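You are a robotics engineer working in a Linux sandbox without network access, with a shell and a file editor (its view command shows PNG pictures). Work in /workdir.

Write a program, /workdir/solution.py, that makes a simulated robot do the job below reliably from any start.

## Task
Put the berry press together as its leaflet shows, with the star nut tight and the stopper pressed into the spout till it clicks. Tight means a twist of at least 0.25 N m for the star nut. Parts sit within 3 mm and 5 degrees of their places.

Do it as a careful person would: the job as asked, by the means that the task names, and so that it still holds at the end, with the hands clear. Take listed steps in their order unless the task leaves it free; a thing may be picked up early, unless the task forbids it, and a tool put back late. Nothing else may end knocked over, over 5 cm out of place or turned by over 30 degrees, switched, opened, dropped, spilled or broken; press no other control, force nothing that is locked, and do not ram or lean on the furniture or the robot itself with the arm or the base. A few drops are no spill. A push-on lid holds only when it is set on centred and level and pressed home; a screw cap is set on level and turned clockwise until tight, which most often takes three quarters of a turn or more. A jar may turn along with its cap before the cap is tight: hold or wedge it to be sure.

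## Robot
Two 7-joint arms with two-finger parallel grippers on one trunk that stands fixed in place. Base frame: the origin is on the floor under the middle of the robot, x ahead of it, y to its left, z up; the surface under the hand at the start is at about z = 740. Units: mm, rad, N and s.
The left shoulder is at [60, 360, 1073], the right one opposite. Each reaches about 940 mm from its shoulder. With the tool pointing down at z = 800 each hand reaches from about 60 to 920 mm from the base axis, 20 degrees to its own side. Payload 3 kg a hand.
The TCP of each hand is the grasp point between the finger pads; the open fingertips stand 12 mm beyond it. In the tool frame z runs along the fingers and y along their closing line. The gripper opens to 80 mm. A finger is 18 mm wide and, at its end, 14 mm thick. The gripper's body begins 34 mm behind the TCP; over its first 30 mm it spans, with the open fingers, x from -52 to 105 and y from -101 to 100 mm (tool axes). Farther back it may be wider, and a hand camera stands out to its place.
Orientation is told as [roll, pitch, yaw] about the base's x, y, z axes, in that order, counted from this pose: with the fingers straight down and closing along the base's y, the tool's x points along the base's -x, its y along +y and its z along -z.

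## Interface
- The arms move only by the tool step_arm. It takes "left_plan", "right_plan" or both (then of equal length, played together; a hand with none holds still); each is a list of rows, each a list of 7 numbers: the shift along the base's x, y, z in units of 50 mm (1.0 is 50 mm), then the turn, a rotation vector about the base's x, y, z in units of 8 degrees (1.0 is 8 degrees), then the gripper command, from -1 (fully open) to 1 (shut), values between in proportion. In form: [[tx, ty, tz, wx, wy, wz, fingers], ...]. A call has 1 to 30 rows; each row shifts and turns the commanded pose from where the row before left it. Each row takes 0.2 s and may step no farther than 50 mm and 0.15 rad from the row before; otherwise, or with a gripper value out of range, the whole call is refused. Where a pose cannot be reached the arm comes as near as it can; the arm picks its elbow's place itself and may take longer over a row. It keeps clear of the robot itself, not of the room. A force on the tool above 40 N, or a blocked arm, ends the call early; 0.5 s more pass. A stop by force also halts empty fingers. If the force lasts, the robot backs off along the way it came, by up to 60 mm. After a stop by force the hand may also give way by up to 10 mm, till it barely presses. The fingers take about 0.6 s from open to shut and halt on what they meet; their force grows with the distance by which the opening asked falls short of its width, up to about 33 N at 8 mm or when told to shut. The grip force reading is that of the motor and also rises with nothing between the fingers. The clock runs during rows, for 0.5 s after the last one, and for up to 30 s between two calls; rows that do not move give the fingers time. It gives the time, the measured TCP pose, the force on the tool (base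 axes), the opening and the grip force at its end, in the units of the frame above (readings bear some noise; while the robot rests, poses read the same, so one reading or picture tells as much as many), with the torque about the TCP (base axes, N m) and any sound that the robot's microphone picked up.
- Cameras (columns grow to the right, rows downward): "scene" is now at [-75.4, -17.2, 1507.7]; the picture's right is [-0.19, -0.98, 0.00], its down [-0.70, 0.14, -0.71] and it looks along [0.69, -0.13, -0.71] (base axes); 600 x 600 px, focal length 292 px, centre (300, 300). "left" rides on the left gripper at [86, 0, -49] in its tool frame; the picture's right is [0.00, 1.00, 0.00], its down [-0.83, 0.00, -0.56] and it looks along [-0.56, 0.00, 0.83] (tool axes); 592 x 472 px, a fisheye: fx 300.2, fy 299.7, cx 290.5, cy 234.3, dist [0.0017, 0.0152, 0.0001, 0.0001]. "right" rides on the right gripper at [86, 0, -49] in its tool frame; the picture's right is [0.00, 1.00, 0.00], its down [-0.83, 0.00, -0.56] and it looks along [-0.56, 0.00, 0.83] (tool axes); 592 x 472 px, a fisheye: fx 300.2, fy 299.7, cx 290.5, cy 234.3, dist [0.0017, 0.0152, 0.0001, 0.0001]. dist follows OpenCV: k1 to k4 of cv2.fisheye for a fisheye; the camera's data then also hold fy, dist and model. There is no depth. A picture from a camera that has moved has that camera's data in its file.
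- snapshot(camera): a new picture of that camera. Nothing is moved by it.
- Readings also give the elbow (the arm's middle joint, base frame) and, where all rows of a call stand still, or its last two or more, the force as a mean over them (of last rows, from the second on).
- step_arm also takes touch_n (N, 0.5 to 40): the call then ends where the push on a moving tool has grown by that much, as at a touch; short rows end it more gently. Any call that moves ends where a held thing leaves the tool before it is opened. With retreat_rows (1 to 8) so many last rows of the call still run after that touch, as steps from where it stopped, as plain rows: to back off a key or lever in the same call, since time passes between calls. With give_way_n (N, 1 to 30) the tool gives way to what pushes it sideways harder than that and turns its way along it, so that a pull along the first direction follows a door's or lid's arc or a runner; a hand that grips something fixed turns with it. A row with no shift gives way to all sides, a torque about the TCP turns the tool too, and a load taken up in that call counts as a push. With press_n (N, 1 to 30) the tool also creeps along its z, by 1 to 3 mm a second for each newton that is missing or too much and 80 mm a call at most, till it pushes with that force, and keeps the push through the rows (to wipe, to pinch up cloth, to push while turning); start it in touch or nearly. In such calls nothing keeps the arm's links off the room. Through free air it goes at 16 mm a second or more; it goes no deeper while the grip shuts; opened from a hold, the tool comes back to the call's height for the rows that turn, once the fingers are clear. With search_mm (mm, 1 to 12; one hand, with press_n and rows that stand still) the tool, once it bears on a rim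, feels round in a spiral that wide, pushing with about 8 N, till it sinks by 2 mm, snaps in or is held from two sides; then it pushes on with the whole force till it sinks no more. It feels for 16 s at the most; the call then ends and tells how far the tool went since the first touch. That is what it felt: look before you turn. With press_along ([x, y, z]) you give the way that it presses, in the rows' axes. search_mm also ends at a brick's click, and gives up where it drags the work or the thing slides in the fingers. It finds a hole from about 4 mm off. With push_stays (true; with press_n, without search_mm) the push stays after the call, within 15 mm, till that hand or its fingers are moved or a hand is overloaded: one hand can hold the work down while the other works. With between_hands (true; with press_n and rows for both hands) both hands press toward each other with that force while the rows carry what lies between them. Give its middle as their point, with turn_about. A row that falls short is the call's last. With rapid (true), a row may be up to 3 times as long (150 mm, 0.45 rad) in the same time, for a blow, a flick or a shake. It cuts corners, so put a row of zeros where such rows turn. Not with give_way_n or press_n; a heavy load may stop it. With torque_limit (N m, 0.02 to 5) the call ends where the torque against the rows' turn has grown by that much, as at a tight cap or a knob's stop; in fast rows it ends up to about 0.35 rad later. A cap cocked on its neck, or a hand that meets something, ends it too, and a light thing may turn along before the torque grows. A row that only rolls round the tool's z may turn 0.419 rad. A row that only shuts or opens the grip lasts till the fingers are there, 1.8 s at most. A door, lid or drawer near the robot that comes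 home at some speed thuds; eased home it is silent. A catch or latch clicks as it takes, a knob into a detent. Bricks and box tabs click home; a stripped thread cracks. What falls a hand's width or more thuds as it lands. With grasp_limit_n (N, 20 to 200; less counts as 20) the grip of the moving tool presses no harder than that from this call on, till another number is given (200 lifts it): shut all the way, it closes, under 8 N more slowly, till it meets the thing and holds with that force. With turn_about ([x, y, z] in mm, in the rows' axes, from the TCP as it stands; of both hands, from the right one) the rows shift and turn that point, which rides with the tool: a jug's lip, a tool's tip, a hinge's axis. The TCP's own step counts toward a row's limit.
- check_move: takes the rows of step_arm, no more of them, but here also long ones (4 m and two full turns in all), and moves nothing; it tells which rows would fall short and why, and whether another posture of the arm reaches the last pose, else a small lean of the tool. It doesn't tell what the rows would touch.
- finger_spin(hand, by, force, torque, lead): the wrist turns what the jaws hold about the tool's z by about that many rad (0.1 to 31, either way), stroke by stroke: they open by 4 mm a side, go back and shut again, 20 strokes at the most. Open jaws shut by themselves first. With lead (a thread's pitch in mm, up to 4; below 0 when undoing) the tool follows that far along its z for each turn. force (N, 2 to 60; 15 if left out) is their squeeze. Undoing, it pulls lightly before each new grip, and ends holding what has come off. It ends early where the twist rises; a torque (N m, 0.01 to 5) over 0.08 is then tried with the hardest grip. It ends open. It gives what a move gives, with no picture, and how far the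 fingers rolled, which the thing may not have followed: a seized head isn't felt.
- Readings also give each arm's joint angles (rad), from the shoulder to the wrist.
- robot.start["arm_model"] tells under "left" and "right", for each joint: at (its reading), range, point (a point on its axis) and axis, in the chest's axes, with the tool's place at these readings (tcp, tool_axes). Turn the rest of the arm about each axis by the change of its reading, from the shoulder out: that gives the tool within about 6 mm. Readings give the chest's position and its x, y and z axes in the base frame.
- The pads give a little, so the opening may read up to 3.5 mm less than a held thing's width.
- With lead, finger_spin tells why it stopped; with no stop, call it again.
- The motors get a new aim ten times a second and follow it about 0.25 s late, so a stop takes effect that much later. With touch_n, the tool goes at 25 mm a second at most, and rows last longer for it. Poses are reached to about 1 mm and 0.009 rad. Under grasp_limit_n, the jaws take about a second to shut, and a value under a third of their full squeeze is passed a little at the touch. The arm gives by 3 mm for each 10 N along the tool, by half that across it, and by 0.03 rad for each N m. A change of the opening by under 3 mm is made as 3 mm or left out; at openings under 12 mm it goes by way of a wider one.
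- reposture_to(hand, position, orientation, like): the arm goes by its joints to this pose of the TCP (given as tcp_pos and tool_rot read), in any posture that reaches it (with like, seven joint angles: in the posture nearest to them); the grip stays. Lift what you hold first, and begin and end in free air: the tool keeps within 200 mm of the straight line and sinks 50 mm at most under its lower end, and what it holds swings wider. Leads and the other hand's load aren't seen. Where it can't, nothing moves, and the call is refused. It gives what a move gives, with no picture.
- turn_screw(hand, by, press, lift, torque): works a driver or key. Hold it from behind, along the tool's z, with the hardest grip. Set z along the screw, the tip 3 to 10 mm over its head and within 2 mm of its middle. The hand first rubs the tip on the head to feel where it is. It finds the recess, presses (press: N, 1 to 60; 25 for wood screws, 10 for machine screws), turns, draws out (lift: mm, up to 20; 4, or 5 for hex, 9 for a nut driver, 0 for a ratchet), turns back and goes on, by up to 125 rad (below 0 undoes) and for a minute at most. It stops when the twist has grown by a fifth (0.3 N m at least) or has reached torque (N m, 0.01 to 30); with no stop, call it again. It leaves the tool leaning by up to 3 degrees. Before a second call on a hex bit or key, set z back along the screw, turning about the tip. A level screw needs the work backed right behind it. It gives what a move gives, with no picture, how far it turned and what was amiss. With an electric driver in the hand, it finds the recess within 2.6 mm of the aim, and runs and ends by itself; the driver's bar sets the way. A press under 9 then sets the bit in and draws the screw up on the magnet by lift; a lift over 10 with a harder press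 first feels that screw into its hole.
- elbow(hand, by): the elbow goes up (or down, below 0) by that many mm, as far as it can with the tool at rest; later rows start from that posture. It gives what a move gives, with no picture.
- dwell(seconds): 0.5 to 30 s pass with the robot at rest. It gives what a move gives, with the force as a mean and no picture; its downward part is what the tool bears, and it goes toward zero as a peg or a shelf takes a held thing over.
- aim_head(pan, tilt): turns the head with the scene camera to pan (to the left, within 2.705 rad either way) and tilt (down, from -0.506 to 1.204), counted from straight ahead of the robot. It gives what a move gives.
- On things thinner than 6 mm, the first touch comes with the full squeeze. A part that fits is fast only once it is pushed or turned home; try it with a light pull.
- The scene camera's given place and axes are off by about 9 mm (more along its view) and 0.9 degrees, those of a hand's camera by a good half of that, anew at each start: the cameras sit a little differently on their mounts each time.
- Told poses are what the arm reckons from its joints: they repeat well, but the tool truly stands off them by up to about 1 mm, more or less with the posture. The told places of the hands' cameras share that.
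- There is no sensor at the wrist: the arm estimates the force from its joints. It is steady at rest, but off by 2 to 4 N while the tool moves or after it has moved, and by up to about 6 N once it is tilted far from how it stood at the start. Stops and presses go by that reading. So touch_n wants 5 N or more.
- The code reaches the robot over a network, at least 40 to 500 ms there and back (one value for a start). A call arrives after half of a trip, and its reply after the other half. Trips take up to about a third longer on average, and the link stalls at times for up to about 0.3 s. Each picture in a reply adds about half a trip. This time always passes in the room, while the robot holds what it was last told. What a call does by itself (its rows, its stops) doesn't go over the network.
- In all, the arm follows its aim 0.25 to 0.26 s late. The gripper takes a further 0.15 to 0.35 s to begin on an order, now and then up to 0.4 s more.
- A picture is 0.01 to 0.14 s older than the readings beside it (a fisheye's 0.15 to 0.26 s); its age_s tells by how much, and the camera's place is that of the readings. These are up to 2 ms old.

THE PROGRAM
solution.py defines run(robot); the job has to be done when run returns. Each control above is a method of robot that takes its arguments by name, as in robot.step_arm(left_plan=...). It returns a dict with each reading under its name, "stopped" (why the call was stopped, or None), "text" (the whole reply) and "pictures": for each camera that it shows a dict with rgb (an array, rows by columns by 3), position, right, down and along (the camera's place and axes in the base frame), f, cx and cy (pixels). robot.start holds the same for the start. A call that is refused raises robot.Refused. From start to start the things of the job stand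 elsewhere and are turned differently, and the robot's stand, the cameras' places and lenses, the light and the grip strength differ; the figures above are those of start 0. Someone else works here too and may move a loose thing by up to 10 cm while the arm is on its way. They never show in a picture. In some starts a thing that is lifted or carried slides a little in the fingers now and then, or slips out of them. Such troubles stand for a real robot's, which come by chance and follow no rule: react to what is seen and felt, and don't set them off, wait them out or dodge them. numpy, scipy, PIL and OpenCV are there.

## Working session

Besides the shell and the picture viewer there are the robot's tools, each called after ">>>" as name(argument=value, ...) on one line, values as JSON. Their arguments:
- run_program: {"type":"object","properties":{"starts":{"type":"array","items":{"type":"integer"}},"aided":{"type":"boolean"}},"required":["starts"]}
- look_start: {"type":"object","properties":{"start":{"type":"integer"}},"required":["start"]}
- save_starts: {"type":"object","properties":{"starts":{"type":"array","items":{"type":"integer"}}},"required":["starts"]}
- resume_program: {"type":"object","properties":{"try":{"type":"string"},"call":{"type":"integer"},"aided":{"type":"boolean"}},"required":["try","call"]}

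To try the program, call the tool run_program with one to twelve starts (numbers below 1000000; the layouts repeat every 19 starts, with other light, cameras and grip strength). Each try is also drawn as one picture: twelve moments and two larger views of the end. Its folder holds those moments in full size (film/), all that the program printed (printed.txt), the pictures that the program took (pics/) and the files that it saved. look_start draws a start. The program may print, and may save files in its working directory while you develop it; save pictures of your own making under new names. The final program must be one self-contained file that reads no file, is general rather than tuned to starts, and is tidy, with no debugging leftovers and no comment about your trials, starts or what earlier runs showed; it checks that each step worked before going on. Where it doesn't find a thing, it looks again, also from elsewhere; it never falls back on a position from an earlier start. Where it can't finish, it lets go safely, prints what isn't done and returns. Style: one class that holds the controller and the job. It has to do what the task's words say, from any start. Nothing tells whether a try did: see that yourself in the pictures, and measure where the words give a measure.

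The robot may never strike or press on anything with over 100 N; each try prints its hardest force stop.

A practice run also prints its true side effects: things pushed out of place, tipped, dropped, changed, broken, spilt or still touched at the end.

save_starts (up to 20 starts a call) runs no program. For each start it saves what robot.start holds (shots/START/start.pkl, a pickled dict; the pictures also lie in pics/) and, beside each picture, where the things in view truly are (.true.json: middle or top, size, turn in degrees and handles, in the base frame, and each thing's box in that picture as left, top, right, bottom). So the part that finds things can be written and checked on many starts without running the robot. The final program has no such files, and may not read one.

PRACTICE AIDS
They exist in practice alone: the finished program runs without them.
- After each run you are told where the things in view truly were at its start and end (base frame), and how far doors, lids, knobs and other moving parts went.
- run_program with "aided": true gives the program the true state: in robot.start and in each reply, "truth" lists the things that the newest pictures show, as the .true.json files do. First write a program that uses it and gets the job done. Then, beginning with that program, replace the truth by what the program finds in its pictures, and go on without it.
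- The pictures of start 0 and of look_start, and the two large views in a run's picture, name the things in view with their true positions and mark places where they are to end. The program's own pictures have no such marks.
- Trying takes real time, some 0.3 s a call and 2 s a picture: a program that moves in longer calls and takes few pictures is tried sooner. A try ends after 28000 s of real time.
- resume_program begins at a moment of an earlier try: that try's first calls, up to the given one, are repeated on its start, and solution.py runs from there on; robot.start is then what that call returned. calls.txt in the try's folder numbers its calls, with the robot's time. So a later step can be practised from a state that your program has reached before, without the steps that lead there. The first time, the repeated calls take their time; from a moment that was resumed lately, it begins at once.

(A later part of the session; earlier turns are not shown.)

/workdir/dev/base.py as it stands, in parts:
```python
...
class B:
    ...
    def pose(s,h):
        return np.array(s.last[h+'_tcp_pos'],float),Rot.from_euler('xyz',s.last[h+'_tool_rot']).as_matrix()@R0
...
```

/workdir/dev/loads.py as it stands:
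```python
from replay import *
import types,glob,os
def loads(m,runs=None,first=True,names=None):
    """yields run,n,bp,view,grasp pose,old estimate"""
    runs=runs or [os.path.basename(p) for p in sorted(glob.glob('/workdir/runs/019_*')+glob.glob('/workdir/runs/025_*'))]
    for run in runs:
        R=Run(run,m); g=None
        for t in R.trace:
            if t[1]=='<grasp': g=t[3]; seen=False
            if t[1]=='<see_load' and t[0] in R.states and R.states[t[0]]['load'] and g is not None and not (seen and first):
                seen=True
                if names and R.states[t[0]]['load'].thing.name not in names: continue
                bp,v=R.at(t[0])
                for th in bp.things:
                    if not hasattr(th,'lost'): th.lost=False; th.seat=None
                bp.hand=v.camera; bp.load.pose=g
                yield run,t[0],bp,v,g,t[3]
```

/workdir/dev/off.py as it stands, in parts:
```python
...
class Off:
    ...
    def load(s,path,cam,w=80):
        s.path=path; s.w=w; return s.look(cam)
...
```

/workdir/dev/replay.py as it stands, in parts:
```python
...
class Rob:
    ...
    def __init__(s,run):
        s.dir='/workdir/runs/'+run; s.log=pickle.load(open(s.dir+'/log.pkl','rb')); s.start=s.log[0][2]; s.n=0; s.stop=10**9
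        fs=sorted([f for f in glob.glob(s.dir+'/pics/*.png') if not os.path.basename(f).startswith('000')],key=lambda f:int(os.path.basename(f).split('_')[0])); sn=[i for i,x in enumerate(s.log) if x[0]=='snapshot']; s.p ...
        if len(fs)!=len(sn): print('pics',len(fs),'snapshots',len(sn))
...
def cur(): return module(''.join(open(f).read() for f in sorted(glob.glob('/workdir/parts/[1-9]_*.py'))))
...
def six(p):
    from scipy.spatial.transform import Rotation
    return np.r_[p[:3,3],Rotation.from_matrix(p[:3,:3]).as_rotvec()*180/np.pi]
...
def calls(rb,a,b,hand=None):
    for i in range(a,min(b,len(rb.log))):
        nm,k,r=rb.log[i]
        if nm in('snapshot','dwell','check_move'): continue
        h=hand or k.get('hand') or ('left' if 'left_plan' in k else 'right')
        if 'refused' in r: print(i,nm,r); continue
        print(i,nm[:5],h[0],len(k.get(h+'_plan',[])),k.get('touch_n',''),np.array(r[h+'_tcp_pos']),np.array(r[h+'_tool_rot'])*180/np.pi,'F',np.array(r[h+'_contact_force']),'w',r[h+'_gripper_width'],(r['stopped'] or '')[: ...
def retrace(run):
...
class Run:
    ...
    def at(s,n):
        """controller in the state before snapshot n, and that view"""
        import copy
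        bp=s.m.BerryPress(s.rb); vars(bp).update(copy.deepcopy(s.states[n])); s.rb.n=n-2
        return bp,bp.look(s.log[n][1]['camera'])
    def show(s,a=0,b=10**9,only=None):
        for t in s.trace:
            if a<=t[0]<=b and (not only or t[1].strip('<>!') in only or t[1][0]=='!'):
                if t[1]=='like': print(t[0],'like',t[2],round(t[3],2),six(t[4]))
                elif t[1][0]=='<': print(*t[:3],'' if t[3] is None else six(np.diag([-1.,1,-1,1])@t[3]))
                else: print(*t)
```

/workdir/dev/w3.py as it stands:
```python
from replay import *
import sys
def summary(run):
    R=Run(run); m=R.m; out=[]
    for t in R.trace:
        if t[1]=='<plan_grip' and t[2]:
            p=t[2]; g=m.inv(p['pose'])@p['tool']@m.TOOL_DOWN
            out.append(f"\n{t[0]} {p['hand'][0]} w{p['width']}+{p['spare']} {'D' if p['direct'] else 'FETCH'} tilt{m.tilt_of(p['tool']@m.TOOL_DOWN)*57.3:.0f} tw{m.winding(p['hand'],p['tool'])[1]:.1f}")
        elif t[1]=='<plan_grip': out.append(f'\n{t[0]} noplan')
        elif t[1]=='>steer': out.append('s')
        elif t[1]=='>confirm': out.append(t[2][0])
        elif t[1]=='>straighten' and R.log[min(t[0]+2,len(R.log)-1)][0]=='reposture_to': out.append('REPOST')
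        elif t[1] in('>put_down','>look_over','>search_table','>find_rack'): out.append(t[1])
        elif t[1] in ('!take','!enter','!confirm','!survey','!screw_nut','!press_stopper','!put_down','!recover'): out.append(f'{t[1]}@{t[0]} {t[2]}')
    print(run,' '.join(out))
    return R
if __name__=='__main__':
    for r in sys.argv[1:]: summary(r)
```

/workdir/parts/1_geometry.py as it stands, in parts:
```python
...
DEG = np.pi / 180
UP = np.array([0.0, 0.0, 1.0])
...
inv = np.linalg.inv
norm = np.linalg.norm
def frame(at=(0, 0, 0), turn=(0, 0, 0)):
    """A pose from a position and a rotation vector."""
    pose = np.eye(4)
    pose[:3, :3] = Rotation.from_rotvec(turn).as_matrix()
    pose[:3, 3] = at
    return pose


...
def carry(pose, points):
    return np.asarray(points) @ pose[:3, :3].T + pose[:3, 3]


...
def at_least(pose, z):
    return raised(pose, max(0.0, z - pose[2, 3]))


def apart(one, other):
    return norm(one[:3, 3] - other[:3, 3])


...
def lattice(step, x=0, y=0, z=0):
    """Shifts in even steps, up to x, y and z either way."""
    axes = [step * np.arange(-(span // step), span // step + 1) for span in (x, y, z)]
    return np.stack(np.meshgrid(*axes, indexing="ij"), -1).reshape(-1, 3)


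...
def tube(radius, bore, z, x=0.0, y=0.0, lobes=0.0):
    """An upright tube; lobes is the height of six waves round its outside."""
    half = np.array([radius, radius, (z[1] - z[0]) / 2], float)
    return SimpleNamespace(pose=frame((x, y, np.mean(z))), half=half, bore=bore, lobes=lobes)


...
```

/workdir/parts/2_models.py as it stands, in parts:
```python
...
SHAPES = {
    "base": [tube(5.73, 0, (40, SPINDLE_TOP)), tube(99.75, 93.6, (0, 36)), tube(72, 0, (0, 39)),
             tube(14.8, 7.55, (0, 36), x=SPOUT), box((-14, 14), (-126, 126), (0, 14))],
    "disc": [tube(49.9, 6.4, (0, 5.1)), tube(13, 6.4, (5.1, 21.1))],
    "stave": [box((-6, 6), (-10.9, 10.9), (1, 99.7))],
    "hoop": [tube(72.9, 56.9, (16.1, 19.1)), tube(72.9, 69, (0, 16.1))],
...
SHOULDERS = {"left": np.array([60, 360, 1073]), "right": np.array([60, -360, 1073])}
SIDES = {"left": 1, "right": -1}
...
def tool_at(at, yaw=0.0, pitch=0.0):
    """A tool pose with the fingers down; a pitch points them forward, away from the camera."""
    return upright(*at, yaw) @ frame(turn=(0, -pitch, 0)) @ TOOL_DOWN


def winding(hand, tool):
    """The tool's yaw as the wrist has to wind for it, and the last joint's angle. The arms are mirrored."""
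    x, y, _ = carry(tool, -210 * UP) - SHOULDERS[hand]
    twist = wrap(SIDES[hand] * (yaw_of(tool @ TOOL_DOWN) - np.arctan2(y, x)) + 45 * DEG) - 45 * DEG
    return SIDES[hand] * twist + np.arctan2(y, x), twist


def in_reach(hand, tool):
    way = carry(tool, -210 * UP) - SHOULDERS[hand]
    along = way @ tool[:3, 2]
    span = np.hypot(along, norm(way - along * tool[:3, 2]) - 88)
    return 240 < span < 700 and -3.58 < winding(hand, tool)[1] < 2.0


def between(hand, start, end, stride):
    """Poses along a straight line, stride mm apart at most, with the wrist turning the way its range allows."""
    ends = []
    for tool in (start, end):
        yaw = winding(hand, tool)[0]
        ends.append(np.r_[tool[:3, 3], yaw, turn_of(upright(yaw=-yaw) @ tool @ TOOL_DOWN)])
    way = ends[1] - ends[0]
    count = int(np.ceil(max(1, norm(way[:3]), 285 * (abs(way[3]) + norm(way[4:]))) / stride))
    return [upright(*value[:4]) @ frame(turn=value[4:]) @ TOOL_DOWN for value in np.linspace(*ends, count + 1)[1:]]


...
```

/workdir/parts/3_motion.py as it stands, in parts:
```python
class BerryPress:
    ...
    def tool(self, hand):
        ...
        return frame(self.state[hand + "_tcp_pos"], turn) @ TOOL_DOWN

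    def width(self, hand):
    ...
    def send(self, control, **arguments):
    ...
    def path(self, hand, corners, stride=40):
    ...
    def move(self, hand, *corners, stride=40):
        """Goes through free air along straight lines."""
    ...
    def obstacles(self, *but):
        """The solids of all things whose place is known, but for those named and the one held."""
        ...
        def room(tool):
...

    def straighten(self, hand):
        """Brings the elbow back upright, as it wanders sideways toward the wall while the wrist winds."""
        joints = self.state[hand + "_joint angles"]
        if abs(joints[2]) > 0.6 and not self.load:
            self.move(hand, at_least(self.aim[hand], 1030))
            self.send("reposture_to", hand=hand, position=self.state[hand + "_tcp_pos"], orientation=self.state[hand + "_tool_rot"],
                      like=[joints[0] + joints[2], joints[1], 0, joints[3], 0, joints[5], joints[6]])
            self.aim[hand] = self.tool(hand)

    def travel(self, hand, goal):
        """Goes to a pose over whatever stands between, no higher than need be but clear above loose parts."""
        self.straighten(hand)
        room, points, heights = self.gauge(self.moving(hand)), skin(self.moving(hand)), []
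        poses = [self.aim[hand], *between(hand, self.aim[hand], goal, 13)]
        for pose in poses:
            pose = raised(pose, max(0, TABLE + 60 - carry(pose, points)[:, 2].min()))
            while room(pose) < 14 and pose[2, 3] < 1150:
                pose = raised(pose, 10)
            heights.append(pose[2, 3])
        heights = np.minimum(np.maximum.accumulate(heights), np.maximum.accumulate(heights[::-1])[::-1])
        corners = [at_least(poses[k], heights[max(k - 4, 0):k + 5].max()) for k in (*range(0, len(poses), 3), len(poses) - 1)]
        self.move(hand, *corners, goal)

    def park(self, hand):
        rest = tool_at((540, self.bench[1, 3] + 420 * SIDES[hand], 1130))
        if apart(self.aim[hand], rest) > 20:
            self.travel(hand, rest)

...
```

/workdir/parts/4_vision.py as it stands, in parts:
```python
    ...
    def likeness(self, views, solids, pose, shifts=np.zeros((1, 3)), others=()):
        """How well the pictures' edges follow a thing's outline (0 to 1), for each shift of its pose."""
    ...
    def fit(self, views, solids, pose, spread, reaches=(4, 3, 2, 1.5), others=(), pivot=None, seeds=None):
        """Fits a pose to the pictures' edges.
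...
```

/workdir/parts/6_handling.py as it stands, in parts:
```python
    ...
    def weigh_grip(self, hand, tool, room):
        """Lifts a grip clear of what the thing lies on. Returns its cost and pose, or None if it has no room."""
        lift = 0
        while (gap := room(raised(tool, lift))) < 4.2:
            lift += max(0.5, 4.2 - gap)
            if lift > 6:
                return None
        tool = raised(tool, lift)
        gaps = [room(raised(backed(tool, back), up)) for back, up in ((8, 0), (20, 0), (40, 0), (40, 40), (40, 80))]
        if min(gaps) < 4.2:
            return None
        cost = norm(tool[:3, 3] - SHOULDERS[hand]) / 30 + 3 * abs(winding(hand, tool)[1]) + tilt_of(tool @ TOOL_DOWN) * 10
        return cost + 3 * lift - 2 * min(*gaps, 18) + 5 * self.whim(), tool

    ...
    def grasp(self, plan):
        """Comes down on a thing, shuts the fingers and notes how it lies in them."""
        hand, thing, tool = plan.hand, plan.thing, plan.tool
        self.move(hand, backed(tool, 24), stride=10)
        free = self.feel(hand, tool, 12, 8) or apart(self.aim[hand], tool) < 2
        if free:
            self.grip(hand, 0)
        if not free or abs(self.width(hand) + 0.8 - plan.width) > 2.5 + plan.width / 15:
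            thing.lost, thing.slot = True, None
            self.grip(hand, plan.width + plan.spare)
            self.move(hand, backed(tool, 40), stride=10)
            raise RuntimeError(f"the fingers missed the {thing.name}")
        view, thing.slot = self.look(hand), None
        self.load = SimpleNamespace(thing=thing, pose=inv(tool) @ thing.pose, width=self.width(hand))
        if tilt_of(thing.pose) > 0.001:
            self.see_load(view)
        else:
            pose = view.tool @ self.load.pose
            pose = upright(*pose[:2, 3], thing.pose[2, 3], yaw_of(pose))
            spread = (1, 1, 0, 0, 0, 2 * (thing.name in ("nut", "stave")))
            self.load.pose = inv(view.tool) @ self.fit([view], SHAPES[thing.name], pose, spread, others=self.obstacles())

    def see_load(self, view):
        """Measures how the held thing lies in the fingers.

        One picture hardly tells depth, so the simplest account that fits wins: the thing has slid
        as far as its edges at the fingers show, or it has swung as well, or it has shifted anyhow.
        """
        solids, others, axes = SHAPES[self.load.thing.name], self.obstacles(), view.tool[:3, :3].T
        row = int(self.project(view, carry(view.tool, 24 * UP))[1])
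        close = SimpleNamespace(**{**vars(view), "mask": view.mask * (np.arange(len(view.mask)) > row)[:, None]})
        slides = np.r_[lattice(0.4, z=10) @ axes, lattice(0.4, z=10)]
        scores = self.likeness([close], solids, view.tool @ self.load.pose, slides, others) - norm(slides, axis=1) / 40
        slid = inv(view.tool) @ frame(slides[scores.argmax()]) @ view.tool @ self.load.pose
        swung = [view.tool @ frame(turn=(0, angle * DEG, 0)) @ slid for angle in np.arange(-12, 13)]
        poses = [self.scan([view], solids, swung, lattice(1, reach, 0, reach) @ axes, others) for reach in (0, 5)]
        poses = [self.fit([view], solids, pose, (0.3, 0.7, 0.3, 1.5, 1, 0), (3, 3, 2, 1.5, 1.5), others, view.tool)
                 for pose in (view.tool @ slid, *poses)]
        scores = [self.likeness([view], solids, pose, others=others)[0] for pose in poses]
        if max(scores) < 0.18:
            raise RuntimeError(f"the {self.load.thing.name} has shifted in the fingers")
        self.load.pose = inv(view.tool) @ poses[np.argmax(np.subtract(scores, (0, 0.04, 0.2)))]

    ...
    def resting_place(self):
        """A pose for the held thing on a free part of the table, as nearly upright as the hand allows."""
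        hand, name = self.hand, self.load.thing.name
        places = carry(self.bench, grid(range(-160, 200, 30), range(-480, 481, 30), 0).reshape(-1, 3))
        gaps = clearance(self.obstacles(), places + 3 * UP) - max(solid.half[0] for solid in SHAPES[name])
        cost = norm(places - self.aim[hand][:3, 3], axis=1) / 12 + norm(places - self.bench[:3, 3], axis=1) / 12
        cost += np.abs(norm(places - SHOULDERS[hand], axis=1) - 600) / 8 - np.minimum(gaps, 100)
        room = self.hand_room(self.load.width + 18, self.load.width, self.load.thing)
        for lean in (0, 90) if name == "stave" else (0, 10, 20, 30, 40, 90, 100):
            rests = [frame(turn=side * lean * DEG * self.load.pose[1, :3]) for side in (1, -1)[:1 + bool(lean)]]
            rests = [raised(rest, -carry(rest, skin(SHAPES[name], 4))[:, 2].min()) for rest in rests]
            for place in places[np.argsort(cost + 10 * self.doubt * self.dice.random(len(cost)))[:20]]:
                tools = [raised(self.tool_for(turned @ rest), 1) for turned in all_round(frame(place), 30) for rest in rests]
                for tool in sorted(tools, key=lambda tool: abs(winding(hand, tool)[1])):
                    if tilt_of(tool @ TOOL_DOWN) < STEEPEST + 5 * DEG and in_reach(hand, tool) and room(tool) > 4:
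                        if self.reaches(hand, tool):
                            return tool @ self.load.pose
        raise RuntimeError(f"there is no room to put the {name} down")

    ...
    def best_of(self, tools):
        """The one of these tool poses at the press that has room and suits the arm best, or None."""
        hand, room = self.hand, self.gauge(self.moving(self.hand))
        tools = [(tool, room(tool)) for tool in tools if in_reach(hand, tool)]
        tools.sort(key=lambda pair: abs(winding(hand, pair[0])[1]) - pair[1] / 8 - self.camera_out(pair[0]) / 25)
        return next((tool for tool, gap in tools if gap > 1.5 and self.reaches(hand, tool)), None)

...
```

```bash
cd /workdir/dev; python3 w3.py 026_start1 026_start11 | cut -c1-220 | tail -62
```

```text
026_start1 >find_rack 
47 r w26+18 D tilt0 tw-0.0 s disc 
70 l w22+4.5 D tilt0 tw0.1 s stave 
91 l w22+4.5 D tilt0 tw0.1 !enter@101 the stave slipped out of the fingers >look_over 
123 l w22+18 D tilt1 tw0.1 !take@131 the fingers missed the stave >look_over 
153 l w22+4.5 D tilt0 tw0.0 s stave 
176 l w22+4.5 D tilt1 tw0.1 s stave 
197 l w22+4.5 D tilt0 tw0.1 s stave 
223 l w22+4.5 D tilt0 tw0.0 s stave 
254 l w22+4.5 D tilt0 tw0.0 s stave 
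276 l w22+4.5 D tilt0 tw-0.0 REPOST s stave 
299 l w22+4.5 D tilt0 tw-0.0 s stave 
331 l w22+4.5 D tilt0 tw-0.0 s stave 
352 l w22+18 D tilt0 tw-0.1 s stave 
373 l w22+18 D tilt0 tw-0.1 s stave 
394 l w22+18 D tilt0 tw-0.1 s stave 
416 r w16+18 D tilt50 tw0.7 s hoop 
437 r w34+18 D tilt0 tw-0.2 s plunger 
460 l w46+18 D tilt0 tw-0.1 s spacer 
483 r w46+18 D tilt0 tw-0.1 s spacer 
506 l w36+18 D tilt0 tw0.7 s washer 
531 l w52+18 D tilt0 tw0.1 s nut 
558 l w22+18 D tilt20 tw-2.5 REPOST s stopper
026_start11 >find_rack 
47 r w26+18 D tilt0 tw-0.0 s disc 
76 l w22+4.5 D tilt0 tw0.3 s stave 
105 l w22+4.5 D tilt0 tw0.3 s stave 
135 l w22+4.5 D tilt0 tw0.3 s stave 
157 l w22+4.5 D tilt0 tw0.2 REPOST s stave 
181 l w22+4.5 D tilt0 tw0.2 REPOST s stave 
215 l w22+4.5 D tilt0 tw0.2 s stave 
236 l w22+4.5 D tilt0 tw0.1 s stave 
267 l w22+4.5 D tilt0 tw0.1 s stave 
288 l w22+4.5 D tilt0 tw0.1 s stave 
309 l w22+18 D tilt0 tw0.1 s stave 
333 l w22+18 D tilt0 tw0.1 s stave 
364 l w22+18 D tilt0 tw0.1 s stave 
389 r w16+18 D tilt50 tw0.1 s hoop 
413 r w34+18 D tilt0 tw0.0 s plunger 
438 r w46+18 D tilt0 tw-3.5 s spacer 
460 r w46+18 D tilt0 tw-0.3 s spacer 
483 l w36+18 D tilt0 tw0.7 s washer 
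508 l w52+18 D tilt0 tw-0.1 s nut 
538 l w22+18 D tilt20 tw-0.1 REPOST s s s !press_stopper@596 the fingers cannot get on top of the stopper >look_over !recover@598 the left arm fell short of its aim
```

View /workdir/runs/026_start11/film.png

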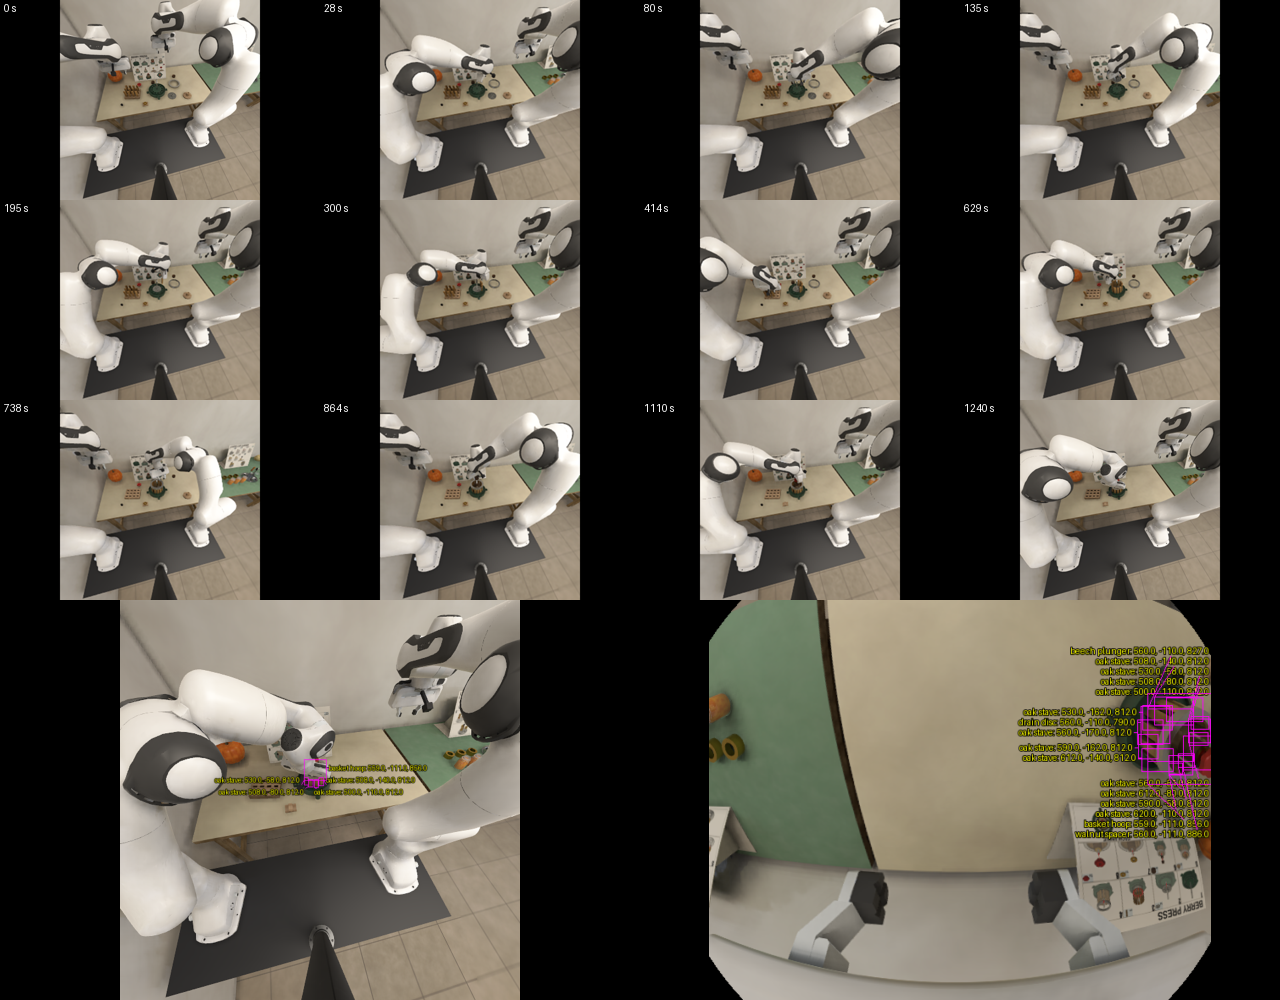

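```bash
cd /workdir/dev; cat > w13.py <<'EOF'
from replay import *
import sys
def jl(R,a,b,h='left',cm=True):
    for i in range(a,min(b,len(R.log))):
        nm,k,r=R.log[i]
        if nm in('snapshot','dwell'): continue
        if 'refused' in r: print(i,nm,r); continue
        if nm=='check_move':
            if cm: print(i,'chk',r['text'][:230].replace('\n',' | '))
            continue
        print(i,nm[:5],len(k.get(h+'_plan',[])),np.array(r[h+'_tcp_pos']).round(),(np.array(r[h+'_tool_rot'])*57.3).round(),np.array(r[h+'_joint angles']),[t[:200] for t in r['text'].splitlines() if 'reach' in t] or '')
if __name__=='__main__':
    R=Run('026_start11'); jl(R,536,576,cm=False); jl(R,576,579); jl(R,594,603)
    for run in ('026_start2','026_start7','026_start8'):
        R=Run(run); t=[t for t in R.trace if t[1][0]=='!' and 'fell short' in t[2]]; print(run,[x[1] for x in t]); jl(R,t[0][0]-5,t[0][0]+2)
EOF
python3 w13.py | cut -c1-330
```

```text
537 step_ 3 [ 560. -111.  955.] [  -0.   -1. -178.] [ 0.25  0.64  0.63  1.58 -0.4   1.07 -2.12] 
539 step_ 3 [ 560. -110. 1030.] [  -0.   -1. -178.] [ 0.23  0.56  0.67  1.51 -0.35  1.21 -2.15] 
540 repos 0 [ 560. -110. 1030.] [  -0.   -1. -178.] [ 0.69  0.47  0.08  1.52 -0.03  1.17 -2.33] 
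541 step_ 26 [422. 296. 803.] [ -0. -20. -15.] [ 0.64  0.26 -0.28  2.58  2.44  0.05 -2.32] 
544 step_ 3 [426. 295. 788.] [ -0. -20. -15.] [ 0.66  0.32 -0.31  2.56  2.47  0.09 -2.34] 
545 step_ 11 [434. 293. 764.] [ -0. -20. -15.] [ 0.68  0.41 -0.33  2.52  2.5   0.14 -2.35] 
546 step_ 1 [434. 293. 764.] [ -0. -20. -15.] [ 0.68  0.41 -0.33  2.52  2.5   0.14 -2.35] 
550 step_ 15 [ 442. -109.  813.] [ -0. -20. -30.] [ 0.8   0.81  0.28  1.57  2.46 -0.56 -2.16] 
553 step_ 3 [ 444. -109.  807.] [ -0. -20. -30.] [ 0.8   0.82  0.28  1.56  2.45 -0.56 -2.16] 
556 step_ 2 [ 445. -108.  806.] [ -0. -20. -30.] [ 0.8   0.82  0.28  1.56  2.45 -0.55 -2.15] 
559 step_ 2 [ 444. -109.  807.] [ -0. -20. -30.] [ 0.8   0.82  0.28  1.56  2.45 -0.56 -2.15] 
562 step_ 2 [ 446. -109.  807.] [ -0. -20. -30.] [ 0.8   0.83  0.28  1.55  2.45 -0.56 -2.16] 
565 step_ 3 [ 444. -108.  806.] [  1. -22. -30.] [ 0.86  0.8   0.21  1.6   2.42 -0.52 -2.08] 
566 step_ 10 [ 443. -108.  797.] [  1. -22. -30.] [ 0.87  0.82  0.21  1.6   2.41 -0.51 -2.06] 
567 step_ 2 [ 444. -108.  806.] [  1. -22. -30.] [ 0.86  0.8   0.22  1.6   2.41 -0.52 -2.07] 
570 step_ 2 [ 444. -109.  806.] [  1. -22. -30.] [ 0.86  0.81  0.23  1.59  2.41 -0.53 -2.07] 
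573 step_ 10 [ 443. -109.  797.] [  1. -22. -30.] [ 0.87  0.82  0.22  1.6   2.39 -0.51 -2.05] 
574 step_ 2 [ 444. -109.  806.] [  1. -22. -30.] [ 0.85  0.81  0.23  1.6   2.4  -0.53 -2.06] 
577 step_ 2 [ 444. -109.  806.] [  1. -22. -30.] [ 0.85  0.81  0.23  1.6   2.4  -0.53 -2.06] 
594 chk left hand would fall short: row 2 (row 2: joint 5, 6 at its end (1 is at the shoulder); short by 32.0 mm and 0.035 rad; another posture of the arm reaches the last pose)
595 chk left hand would fall short: row 2, 3, 4 (row 2: joint 5, 6 at its end (1 is at the shoulder); short by 16.0 mm and 0.192 rad; another posture of the arm reaches the last pose)
596 chk left hand would fall short: row 2, 3, 4, 5 (row 2: joint 5, 6 at its end (1 is at the shoulder); short by 11.0 mm and 0.227 rad; another posture of the arm reaches the last pose)
597 step_ 3 [ 433. -103.  850.] [  1. -22. -30.] [ 0.8   0.7   0.3   1.67  2.4  -0.58 -2.07] 
598 step_ 16 [439. -79. 893.] [  0. -21. -29.] [ 0.99  0.59 -0.04  1.67  2.87 -0.57 -2.48] ['left hand out of reach, approached as far as the arm can: row 2 (row 2: joint 5, 6 at its end (1 is at the shoulder); short by 10.0 mm and 0.017 rad)']
599 step_ 3 [438. -77. 899.] [  0. -22. -28.] [ 0.98  0.57 -0.04  1.69  2.87 -0.57 -2.47] ['left hand out of reach, approached as far as the arm can: row 1 (row 1: joint 5, 6 at its end (1 is at the shoulder); short by 8.0 mm and 0.0 rad)']
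600 step_ 3 [438. -76. 907.] [  0. -22. -28.] [ 0.98  0.55 -0.04  1.69  2.86 -0.57 -2.47] ['left hand out of reach, approached as far as the arm can: row 1 (row 1: joint 5, 6 at its end (1 is at the shoulder); short by 8.0 mm and 0.0 rad)']
601 step_ 3 [437. -76. 914.] [ -0. -22. -28.] [ 0.98  0.53 -0.03  1.7   2.86 -0.57 -2.47] ['left hand out of reach, approached as far as the arm can: row 1 (row 1: joint 5, 6 at its end (1 is at the shoulder); short by 8.0 mm and 0.0 rad)']
602 step_ 3 [437. -74. 922.] [ -1. -23. -28.] [ 0.97  0.51 -0.03  1.72  2.85 -0.57 -2.47] ['left hand out of reach, approached as far as the arm can: row 1 (row 1: joint 5, 6 at its end (1 is at the shoulder); short by 8.0 mm and 0.0 rad)']
026_start2 ['!travel', '!park']
532 step_ 5 [401.  88. 821.] [ -0. -20. -30.] [ 0.9   0.34 -0.02  2.38  2.27 -0.15 -1.93] 
533 step_ 3 [402.  88. 831.] [  0. -20. -30.] [ 0.81  0.32  0.08  2.38  2.25 -0.18 -1.93] 
536 step_ 3 [401.  88. 861.] [  0. -20. -30.] [ 0.5   0.27  0.38  2.36  2.31 -0.29 -2.04] 
537 step_ 16 [437. 198. 957.] [ -0. -15. -22.] [-0.56  0.14  1.06  2.26  2.88 -0.57 -2.85] ['left hand out of reach, approached as far as the arm can: row 5 (row 5: joint 5, 6 at its end (1 is at the shoulder); short by 21.0 mm and 0.035 rad)']
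026_start7 ['!travel', '!park']
550 step_ 6 [349.  38. 821.] [  0. -20. -30.] [ 1.25  0.37 -0.19  2.35  2.38 -0.17 -1.85] 
551 step_ 3 [349.  37. 831.] [  0. -20. -30.] [ 1.2   0.34 -0.13  2.36  2.37 -0.2  -1.85] 
554 step_ 3 [348.  38. 862.] [  0. -20. -30.] [ 0.99  0.27  0.07  2.35  2.41 -0.29 -1.94] 
555 step_ 16 [400. 150. 958.] [ -0. -15. -22.] [-0.45  0.09  1.1   2.29  2.88 -0.57 -2.69] ['left hand out of reach, approached as far as the arm can: row 5 (row 5: joint 5, 6 at its end (1 is at the shoulder); short by 10.0 mm and 0.017 rad)']
026_start8 ['!travel', '!park']
573 step_ 6 [400.  38. 821.] [ -0. -20. -30.] [ 0.88  0.42  0.08  2.24  2.33 -0.23 -1.95] 
574 step_ 3 [400.  38. 831.] [  0. -20. -30.] [ 0.82  0.4   0.14  2.23  2.33 -0.27 -1.97] 
577 step_ 3 [400.  39. 861.] [  0. -20. -30.] [ 0.65  0.35  0.3   2.22  2.39 -0.35 -2.07] 
578 step_ 16 [434. 142. 952.] [ -0. -15. -23.] [-0.01  0.17  0.64  2.19  2.86 -0.57 -2.71] ['left hand out of reach, approached as far as the arm can: row 5 (row 5: joint 5, 6 at its end (1 is at the shoulder); short by 30.0 mm and 0.035 rad)']
```

```bash
cd /workdir/dev; cat > w14.py <<'EOF'
from replay import *
import sys,glob,os
def stats(run):
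    R=Run(run); out=[]; ns=0; ne=0; odd=[]
    for t in R.trace:
        if t[1]=='>enter': ne=0; ns=0; a=t[0]
        if t[1]=='>steer': ne+=1
        if t[1]=='>see_load': ns+=1
        if t[1]=='>confirm':
            out.append(f"{t[2][0][:2] if t[2][0]!='stave' else ''}{ns}"+('!'*(ne-1)))
    J=np.array([r[h+'_joint angles'] for nm,k,r in R.log if 'left_joint angles' in r for h in('left','right')])
    ey=max(r['left_elbow'][1] for nm,k,r in R.log if 'left_elbow' in r)-R.states[max(R.states)]['bench'][1,3]
    snd=[t.split(':')[1].strip()[:5] for nm,k,r in R.log if nm not in('snapshot','check_move') and 'text' in r for t in r['text'].splitlines() if t.startswith('heard')]
    fs=[r['stopped'][:40] for nm,k,r in R.log if nm=='finger_spin' and r.get('stopped')]
    print(run,' '.join(out),'| j5',abs(J[:,4]).max(),'ey',round(ey),snd,fs)
if __name__=='__main__':
  for p in sys.argv[1:]:
    for r in sorted(glob.glob('/workdir/runs/'+p+'*'),key=lambda r:int(r.split('start')[1])): stats(os.path.basename(r))
EOF
python3 w14.py 026; python3 - <<'EOF'
import sys; sys.path.insert(0,'/workdir/dev')
from replay import *
R=Run('026_start11'); calls(R.rb,562,584); R.show(546,584,['see_load','grasp'])
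print([ (j['range']) for j in R.log[0][2]['arm_model']['left']['joints']] if 'joints' in R.log[0][2]['arm_model']['left'] else R.log[0][2]['arm_model']['left'])
EOF
```

```text
026_start1 di2 2 2 2 3 5 2 2 5 2 2 2 2 ho2 pl2 sp2 sp2 wa3 nu3 st2 | j5 0.654 ey 284 ['thud', 'snap'] ['the twist at the wrist rose to the torqu']
026_start2 di2 3 2 2 5 2 3 2 2 3 3 5 4 ho2 pl2 sp2 sp2 wa2 nu2 st2 | j5 2.878 ey 296 ['thud', 'snap'] ['the twist at the wrist rose to the torqu']
026_start3 di2 3 3 1 4 2 2 2 2 3 2 3 2 ho2 pl2 sp3 sp2 wa2 nu2 st7!! | j5 1.951 ey 429 ['snap'] ['the twist at the wrist rose to the torqu']
026_start4 di2 3 5 5 2 2 2 5 2 5 2 2 4 ho3 pl3 sp2 sp2 wa5 nu2 st2 | j5 1.794 ey 403 ['snap'] ['the twist at the wrist rose to the torqu']
026_start6 di3 2 2 2 2 5 5 5 2 5 2 5 2 ho2 pl2 sp2 sp2 wa2 nu5 st3 | j5 0.471 ey 456 ['thud', 'snap'] ['the twist at the wrist rose to the torqu']
026_start7 di3 2 3 2 1 2 5 2 3 2 3 2 5 ho4 pl2 sp2 sp2 wa3 nu4 st3 | j5 2.878 ey 343 ['thud', 'snap'] ['the twist at the wrist rose to the torqu']
026_start8 di2 3 2 2 3 3 3 5 3 2 4 2 4 ho5 pl2 sp2 sp2 wa2 nu3 st2 | j5 2.859 ey 342 ['thud', 'snap'] ['the twist at the wrist rose to the torqu']
026_start9 di2 3 2 2 2 5 2 2 2 2 2 2 2 ho2 pl2 sp5 sp2 wa2 nu2 st5 | j5 1.08 ey 409 ['thud', 'snap'] ['the twist at the wrist rose to the torqu']
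026_start10 di2 3 2 2 2 2 2 2 10! 1 3 5 4 ho5 pl2 sp2 sp2 wa2 nu2 st4 | j5 0.56 ey 260 ['snap'] ['the twist at the wrist rose to the torqu']
026_start11 di4 4 5 2 2 5 2 5 2 2 3 5 3 ho3 pl3 sp2 sp2 wa3 nu4 | j5 2.873 ey 485 ['thud'] ['the twist at the wrist rose to the torqu']
562 step_ l 2  [ 445.5 -109.   806.7] [ -0.29 -19.88 -30.02] F [0.2 0.8 0.3] w 20.9  
565 step_ l 3  [ 444.  -108.4  806.5] [  0.8  -21.77 -29.97] F [0.4 1.1 0.8] w 20.9  
566 step_ l 10 7 [ 443.3 -108.3  796.9] [  0.8  -21.77 -29.91] F [-0.4  0.7  1.6] w 20.9 stopped in row 10 (left hand): 
567 step_ l 2  [ 444.4 -107.5  806.3] [  0.8  -21.77 -29.91] F [-1.3  0.3  0.2] w 20.9  
570 step_ l 2  [ 444.1 -109.   806.3] [  0.8  -21.77 -29.91] F [-1.5  0.8  0.3] w 20.9  
573 step_ l 10 7 [ 443.2 -108.7  796.7] [  0.8  -21.77 -29.91] F [-1.8  0.3  2.1] w 20.9 stopped in row 10 (left hand): 
574 step_ l 2  [ 443.7 -108.7  806.2] [  0.8  -21.77 -29.91] F [-1.1 -0.6  2. ] w 20.9  
577 step_ l 2  [ 443.7 -108.7  806.1] [  0.8  -21.77 -29.91] F [-1.1 -0.6  1.9] w 20.9  
580 step_ l 2  [ 442.9 -107.6  806.4] [  0.8  -21.77 -29.91] F [-0.9 -1.   1.7] w 20.9  
583 step_ l 2  [ 443.8 -107.8  806.1] [  0.8  -21.77 -29.91] F [-1.1 -0.9  2. ] w 20.9  
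548 <grasp None [ -5.64   0.58 -23.91   2.76  19.88  14.82]
552 >see_load [None]
552 <see_load None [ -6.03   0.41 -22.54   2.66  20.95  14.76]
555 >see_load [None]
555 <see_load None [ -6.15   0.29 -22.5    2.24  21.32  14.67]
558 >see_load [None]
558 <see_load None [ -6.27   0.34 -22.47   2.14  21.48  14.65]
561 >see_load [None]
561 <see_load None [ -6.26   0.31 -22.46   2.03  21.47  14.63]
564 >see_load [None]
564 <see_load None [ -6.29   0.27 -22.44   1.91  21.52  14.6 ]
569 >see_load [None]
569 <see_load None [ -6.38   0.3  -22.45   2.07  21.58  14.63]
572 >see_load [None]
572 <see_load None [ -6.39   0.29 -22.44   2.22  21.5   14.66]
576 >see_load [None]
576 <see_load None [ -6.42   0.3  -22.42   2.31  21.49  14.68]
579 >see_load [None]
579 <see_load None [ -6.43   0.34 -22.41   2.45  21.43  14.71]
582 >see_load [None]
582 <see_load None [ -6.5    0.25 -22.39   2.52  21.43  14.72]
{'at': [0.21171, -0.27751, 0.14748, 2.30645, 0.04451, 1.11038, 0.33336], 'range': [[-2.86234, 2.86234], [-1.72788, 1.72788], [-2.86234, 2.86234], [0.10472, 3.03687], [-2.86234, 2.86234], [-0.57596, 3.12414], [-3.64774, 2.07694]], 'point': [[60.0, 360.0, 0.0], [60.0, 360.0, 0.0], [-24.6, 378.2, 303.9], [49.6, 349.8, 326.3], [408.0, 221.7, 229.4], [408.0, 221.7, 229.4], [491.1, 192.9, 122.4]], 'axis': [[0.0, 0.0, -1.0], [0.2102, 0.9777, 0.0], [0.2678, -0.0576, -0.9617], [0.346, 0.9374, 0.0402], [-0.8464, 0.2934, 0.4445], [0.3277, 0.9448, 0.0004], [0.0001, -0.0004, 1.0]], 'slides': [False, False, False, False, False, False, False], 'tcp': [491.1, 193.0, 22.4], 'tool_axes': [[-1.0, 0.0004, 0.0001], [0.0004, 1.0, 0.0004], [-0.0001, 0.0004, -1.0]]}
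```

```bash
cd /workdir; python3 - <<'EOF'
p='parts/2_models.py'; s=open(p).read()
a=s.index('def in_reach('); b=s.index('def between(')
s=s[:a]+'''def wrist(hand, tool):
    """The wrist's distance from the shoulder, and the tool's bend below the forearm with the elbow up."""
    way = carry(tool, -210 * UP) - SHOULDERS[hand]
    across = way - way @ tool[:3, 2] * tool[:3, 2]
    way -= 88 * across / norm(across)
    span, out = norm(way), norm(way[:2])
    forearm = np.arctan2(way[2], out) - np.arccos(min(1, (span ** 2 + 47600) / (786 * span))) - 12 * DEG
    return span, forearm - np.arctan2(tool[2, 2], tool[:2, 2] @ way[:2] / out)


def in_reach(hand, tool):
    return 240 < wrist(hand, tool)[0] < 700 and -3.58 < winding(hand, tool)[1] < 2.0


def strain(hand, tool):
    """How awkward a pose is: the wrist is wound up, or so straight that it may turn over."""
    return abs(winding(hand, tool)[1]) + 10 * max(0, 0.35 - wrist(hand, tool)[1])


'''+s[b:]
open(p,'w').write(s)
EOF
cd dev; cat > w15.py <<'EOF'
from replay import *
m=cur(); from scipy.spatial.transform import Rotation as Ro
rows=[]
for s in (1,2,3,4,6,7,8,9,10,11):
    rb=Rob(f'026_start{s}'); flipped=False
    for i,(nm,k,r) in enumerate(rb.log):
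        if nm!='step_arm' or 'refused' in r: continue
        h='left' if 'left_plan' in k else 'right'
        T=m.frame(r[h+'_tcp_pos'],Ro.from_euler('xyz',r[h+'_tool_rot']).as_rotvec())@m.TOOL_DOWN; J=r[h+'_joint angles']; b=m.wrist(h,T)[1]
        rows.append((b,J[5]*np.cos(J[4]),J[2]))
        if (b<0.3 or abs(J[4])>1.3) and len(k[h+'_plan'])>11 and not flipped: print(s,i,h[0],T[:3,3].round(),(np.array(r[h+'_tool_rot'])*57.3).round(),round(b,2),np.array(J)[[2,4,5]]); flipped=abs(J[4])>2
rows=np.array(rows); ok=abs(rows[:,2])<.3; print(np.percentile((rows[:,0]-rows[:,1])[ok],[1,10,50,90,99]))
EOF
python3 w15.py
```

```text
1 48 r [ 488. -250.  802.] [ 0.  0. 15.] 0.3 [-0.06  0.06  0.29]
1 507 l [454. 198. 804.] [-0.  0. 15.] 0.28 [ 0.07 -0.05  0.26]
1 570 l [493. 141. 811.] [ -0. -20. -15.] -0.17 [-0.32 -0.24 -0.17]
1 582 l [500. 137. 807.] [  0. -20. -30.] -0.18 [-0.07 -0.42 -0.18]
2 392 r [ 366. -174.  832.] [-0.  0. 30.] 0.28 [ 0.13 -0.01  0.27]
2 459 l [409. 322. 804.] [  0.   0. -30.] 0.18 [-0.13  0.08  0.17]
2 514 l [394.  90. 812.] [  0. -20. -30.] -0.27 [-0.17  2.39 -0.1 ]
3 401 r [ 401. -227.  832.] [-0. -0. 15.] 0.28 [-0.1   0.01  0.27]
3 513 r [351. -39. 803.] [ 0.  0. 45.] 0.28 [ 0.02 -0.02  0.27]
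3 538 l [312. 172. 802.] [  0. -20.  60.] 0.26 [ 1.9  -0.1   0.26]
3 547 l [394. 140. 813.] [  0. -20. -30.] -0.32 [ 2.37 -0.7  -0.37]
3 578 l [401. 138. 807.] [  0. -20. -30.] -0.32 [1.96 1.94 0.56]
4 528 l [390. 246. 802.] [  1. -20. -75.] -0.13 [0.05 1.56 0.25]
4 549 l [450. -12. 807.] [  0. -20. -30.] -0.07 [-0.34  0.98  0.  ]
6 470 l [346. 198. 805.] [  0.  -0. -15.] 0.14 [ 0.3  -0.22  0.13]
6 526 l [415. 202. 802.] [ -0. -20. -14.] -0.38 [-0.72 -0.45 -0.4 ]
6 550 l [400.  38. 807.] [ -0. -20. -30.] -0.2 [-0.44 -0.36 -0.21]
7 415 r [ 494. -356.  800.] [ 0.  0. -0.] 0.28 [-0.29  0.3   0.28]
7 460 l [384. 233. 804.] [ -0.  -0. -30.] 0.17 [-0.06  0.05  0.16]
7 485 l [267.  37. 802.] [ -0.   0. -61.] 0.22 [ 0.15 -0.13  0.21]
7 517 l [327. 180. 801.] [   0.  -20. -135.] 0.29 [-0.05  0.89  0.45]
7 526 l [343.  41. 812.] [  0. -20. -30.] -0.24 [-0.25  2.45 -0.14]
8 401 r [ 396. -414.  832.] [  0.   0. -15.] 0.26 [-0.03 -0.    0.25]
8 544 l [431. 472. 802.] [  0. -20.  15.] -0.38 [-0.46  2.26  0.07]
9 387 r [ 499. -342.  800.] [-0.  0.  0.] 0.29 [ 0.02 -0.03  0.28]
9 521 l [405. 257. 844.] [ -0. -17.  39.] 0.08 [ 0.18 -1.08  0.26]
9 531 l [444.  -9. 812.] [  0. -20. -30.] -0.07 [-0.27 -0.43 -0.07]
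9 553 l [451. -12. 807.] [ -0. -20. -30.] -0.07 [-0.23 -0.43 -0.07]
10 51 l [316.  12. 802.] [  0.   0. -45.] 0.28 [ 0.04 -0.04  0.27]
10 431 r [ 493. -285.  799.] [-0.  0. 15.] 0.28 [ 0.04 -0.05  0.28]
10 476 l [388. 348. 804.] [  0.   0. -30.] 0.15 [ 0.02 -0.03  0.13]
10 523 r [258. 154. 802.] [  0. -20.  75.] -0.07 [ 0.11 -0.43 -0.07]
10 550 r [350. 142. 807.] [ -0. -20.  30.] 0.07 [-0.34 -0.27  0.09]
11 414 r [ 421. -440.  832.] [  0.   0. -15.] 0.3 [-0.11  0.02  0.28]
11 541 l [422. 296. 803.] [ -0. -20. -15.] -0.42 [-0.28  2.44  0.05]
[-0.36  0.01  0.01  0.01  0.17]
```

```bash
cd /workdir; python3 - <<'EOF'
def sub(p,a,b):
    s=open(p).read(); assert s.count(a)==1,(p,a,s.count(a)); open(p,'w').write(s.replace(a,b))
sub('parts/2_models.py','max(0, 0.35 - wrist','max(0, 0.25 - wrist')
p='parts/3_motion.py'; s=open(p).read()
a=s.index('    def straighten('); b=s.index('    def travel(')
s=s[:a]+'''    def rest(self, hand):
        return tool_at((540, self.bench[1, 3] + 420 * SIDES[hand], 1130))

    def straighten(self, hand):
        """Takes a plain posture again where the wrist has turned over or the elbow has wandered toward the wall."""
        joints, high = self.state[hand + "_joint angles"], at_least(self.aim[hand], 1100 if self.load else 1040)
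        if abs(joints[4]) > 2:
            side = np.cross(high[:3, 3] - SHOULDERS[hand], UP)
            high[:3, :3] = frame(turn=side / norm(side) * (wrist(hand, high)[1] + 0.2))[:3, :3] @ high[:3, :3]
        elif abs(joints[2]) < 0.6 or self.load or not in_reach(hand, high):
            return
        self.move(hand, high)
        self.send("reposture_to", hand=hand, position=self.rest(hand)[:3, 3].tolist(), orientation=[0, 0, 0],
                  like=[0, 0, 0, 2, 0, 1.2, 0])
        self.aim[hand] = self.tool(hand)

'''+s[b:]
open(p,'w').write(s)
sub(p,'''            while room(pose) < 14 and pose[2, 3] < 1150:''','''            while (room(pose) < 14 or wrist(hand, pose)[1] < 0.12) and pose[2, 3] < 1150:''')
sub(p,'''        rest = tool_at((540, self.bench[1, 3] + 420 * SIDES[hand], 1130))
        if apart(self.aim[hand], rest) > 20:
            self.travel(hand, rest)''','''        if apart(self.aim[hand], self.rest(hand)) > 20:
            self.travel(hand, self.rest(hand))''')
p='parts/6_handling.py'
sub(p,'3 * abs(winding(hand, tool)[1]) + tilt_of','3 * strain(hand, tool) + tilt_of')
sub(p,'sorted(tools, key=lambda tool: abs(winding(hand, tool)[1]))','sorted(tools, key=partial(strain, hand))')
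sub(p,'abs(winding(hand, pair[0])[1]) - pair[1] / 8','strain(hand, pair[0]) - pair[1] / 8')
sub(p,'''        slides = np.r_[lattice(0.4, z=10) @ axes, lattice(0.4, z=10)]
        scores = self.likeness([close], solids, view.tool @ self.load.pose, slides, others) - norm(slides, axis=1) / 40
        slid = inv(view.tool) @ frame(slides[scores.argmax()]) @ view.tool @ self.load.pose
''','''        before, slides = view.tool @ self.load.taken, np.concatenate([np.arange(0, 12, 0.4)[:, None] * way for way in (axes[2], -UP)])
        scores = self.likeness([close], solids, before, slides, others) - norm(slides, axis=1) / 40
        slid = inv(view.tool) @ frame(slides[scores.argmax()]) @ before
''')
sub(p,'''        self.load = SimpleNamespace(thing=thing, pose=inv(tool) @ thing.pose, width=self.width(hand))
''','''        self.load = SimpleNamespace(thing=thing, width=self.width(hand))
        self.load.pose = self.load.taken = inv(tool) @ thing.pose
''')
sub(p,'''spread, others=self.obstacles())

    def see_load''','''spread, others=self.obstacles())
        self.load.taken = self.load.pose

    def see_load''')
EOF
cd dev; sed -i 's/bp.hand=v.camera; bp.load.pose=g/bp.hand=v.camera; bp.load.pose=bp.load.taken=g/' loads.py
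cat > w16.py <<'EOF'
from loads import *
import sys
m=cur()
for top in (25.6,26.0,26.4):
  m.SHAPES['stopper']=so=[m.tube(10.7,0,(11.3,top)),m.tube(6.7,0,(1.3,11.3))]; out=[]
  for run in ['025_start0','025_start5']+[f'026_start{s}' for s in (1,2,3,4,6,7,8,9,10,11)]:
    R=Run(run,m)
    for _,n,bp,v,g,old in loads(m,[run],names=['stopper']):
      k=[t[0] for t in R.trace if t[1]=='<grasp' and t[0]<n][-1]; k=max(x for x in R.states if x<=k); b0,v0=R.at(k)
      g2=m.inv(v0.tool)@b0.fit([v0],so,v0.tool@g,(1,1,0,0,0,0),others=bp.obstacles()); bp.load.pose=bp.load.taken=g2
      bp.see_load(v); p=bp.load.pose; ax=v.tool[:3,:3]@np.array([1,0,0.]); ax[2]=0; ax/=m.norm(ax)
      d=((v.tool@p)-(v.tool@g2))[:3,3]
      out.append([((v.tool@g2)-(v.tool@g))[:3,3]@ax,d@ax,d[2],six(p@m.inv(g2))[4],bp.likeness([v],so,v.tool@p,others=bp.obstacles())[0]])
  print(top); print(np.array(out).T)
EOF
python3 w16.py
```

```text
25.6
[[-0.42 -0.07 -0.16  0.03 -0.17 -0.06 -0.05 -0.11 -0.15 -0.06 -0.64 -0.33 -0.21]
 [-0.41 -0.3  -0.38 -0.11 -0.6  -0.27 -0.33 -0.49 -0.31 -0.33 -0.06  0.11 -0.47]
 [ 0.34  0.2   0.14 -0.48  0.49  0.15  0.16  0.28  0.28  0.25  0.06 -0.    0.31]
 [-1.06 -0.97 -1.13 -0.54 -1.48 -0.73 -0.9  -1.29 -0.79 -0.87 -0.24  0.26 -1.17]
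 [ 0.33  0.35  0.28  0.25  0.33  0.33  0.26  0.27  0.3   0.3   0.23  0.25  0.26]]
26.0
[[-0.63 -0.21 -0.22 -0.11 -0.39 -0.11 -0.23 -0.08 -0.29 -0.29 -0.75 -0.47 -0.35]
 [ 0.14  0.07 -0.08 -0.2  -0.27  0.22 -0.08 -0.14 -0.11 -0.24 -0.36 -0.38 -0.24]
 [ 0.2   0.04 -0.01 -0.83  0.25 -0.01 -0.01  0.11  0.1   0.14  0.21  0.29  0.25]
 [ 0.17 -0.04 -0.33 -0.02 -0.76  0.4  -0.33 -0.48 -0.37 -0.71 -1.02 -1.   -0.62]
 [ 0.36  0.38  0.27  0.24  0.35  0.36  0.27  0.29  0.31  0.31  0.3   0.32  0.26]]
26.4
[[-0.39 -0.04 -0.05  0.04 -0.6   0.1   0.09 -0.06 -0.28 -0.02 -0.82 -0.7  -0.51]
 [ 0.43  0.49  0.33 -0.18  0.19  0.5   0.29  0.39  0.23  0.09 -0.01  0.07  0.33]
 [-0.   -0.1  -0.11 -1.1   0.05 -0.18 -0.13 -0.   -0.05  0.01  0.04  0.19  0.12]
 [ 0.84  0.99  0.79  0.58  0.28  1.1   0.53  0.73  0.46  0.15 -0.21  0.06  0.65]
 [ 0.42  0.44  0.3   0.24  0.37  0.4   0.28  0.35  0.32  0.32  0.32  0.36  0.32]]
```

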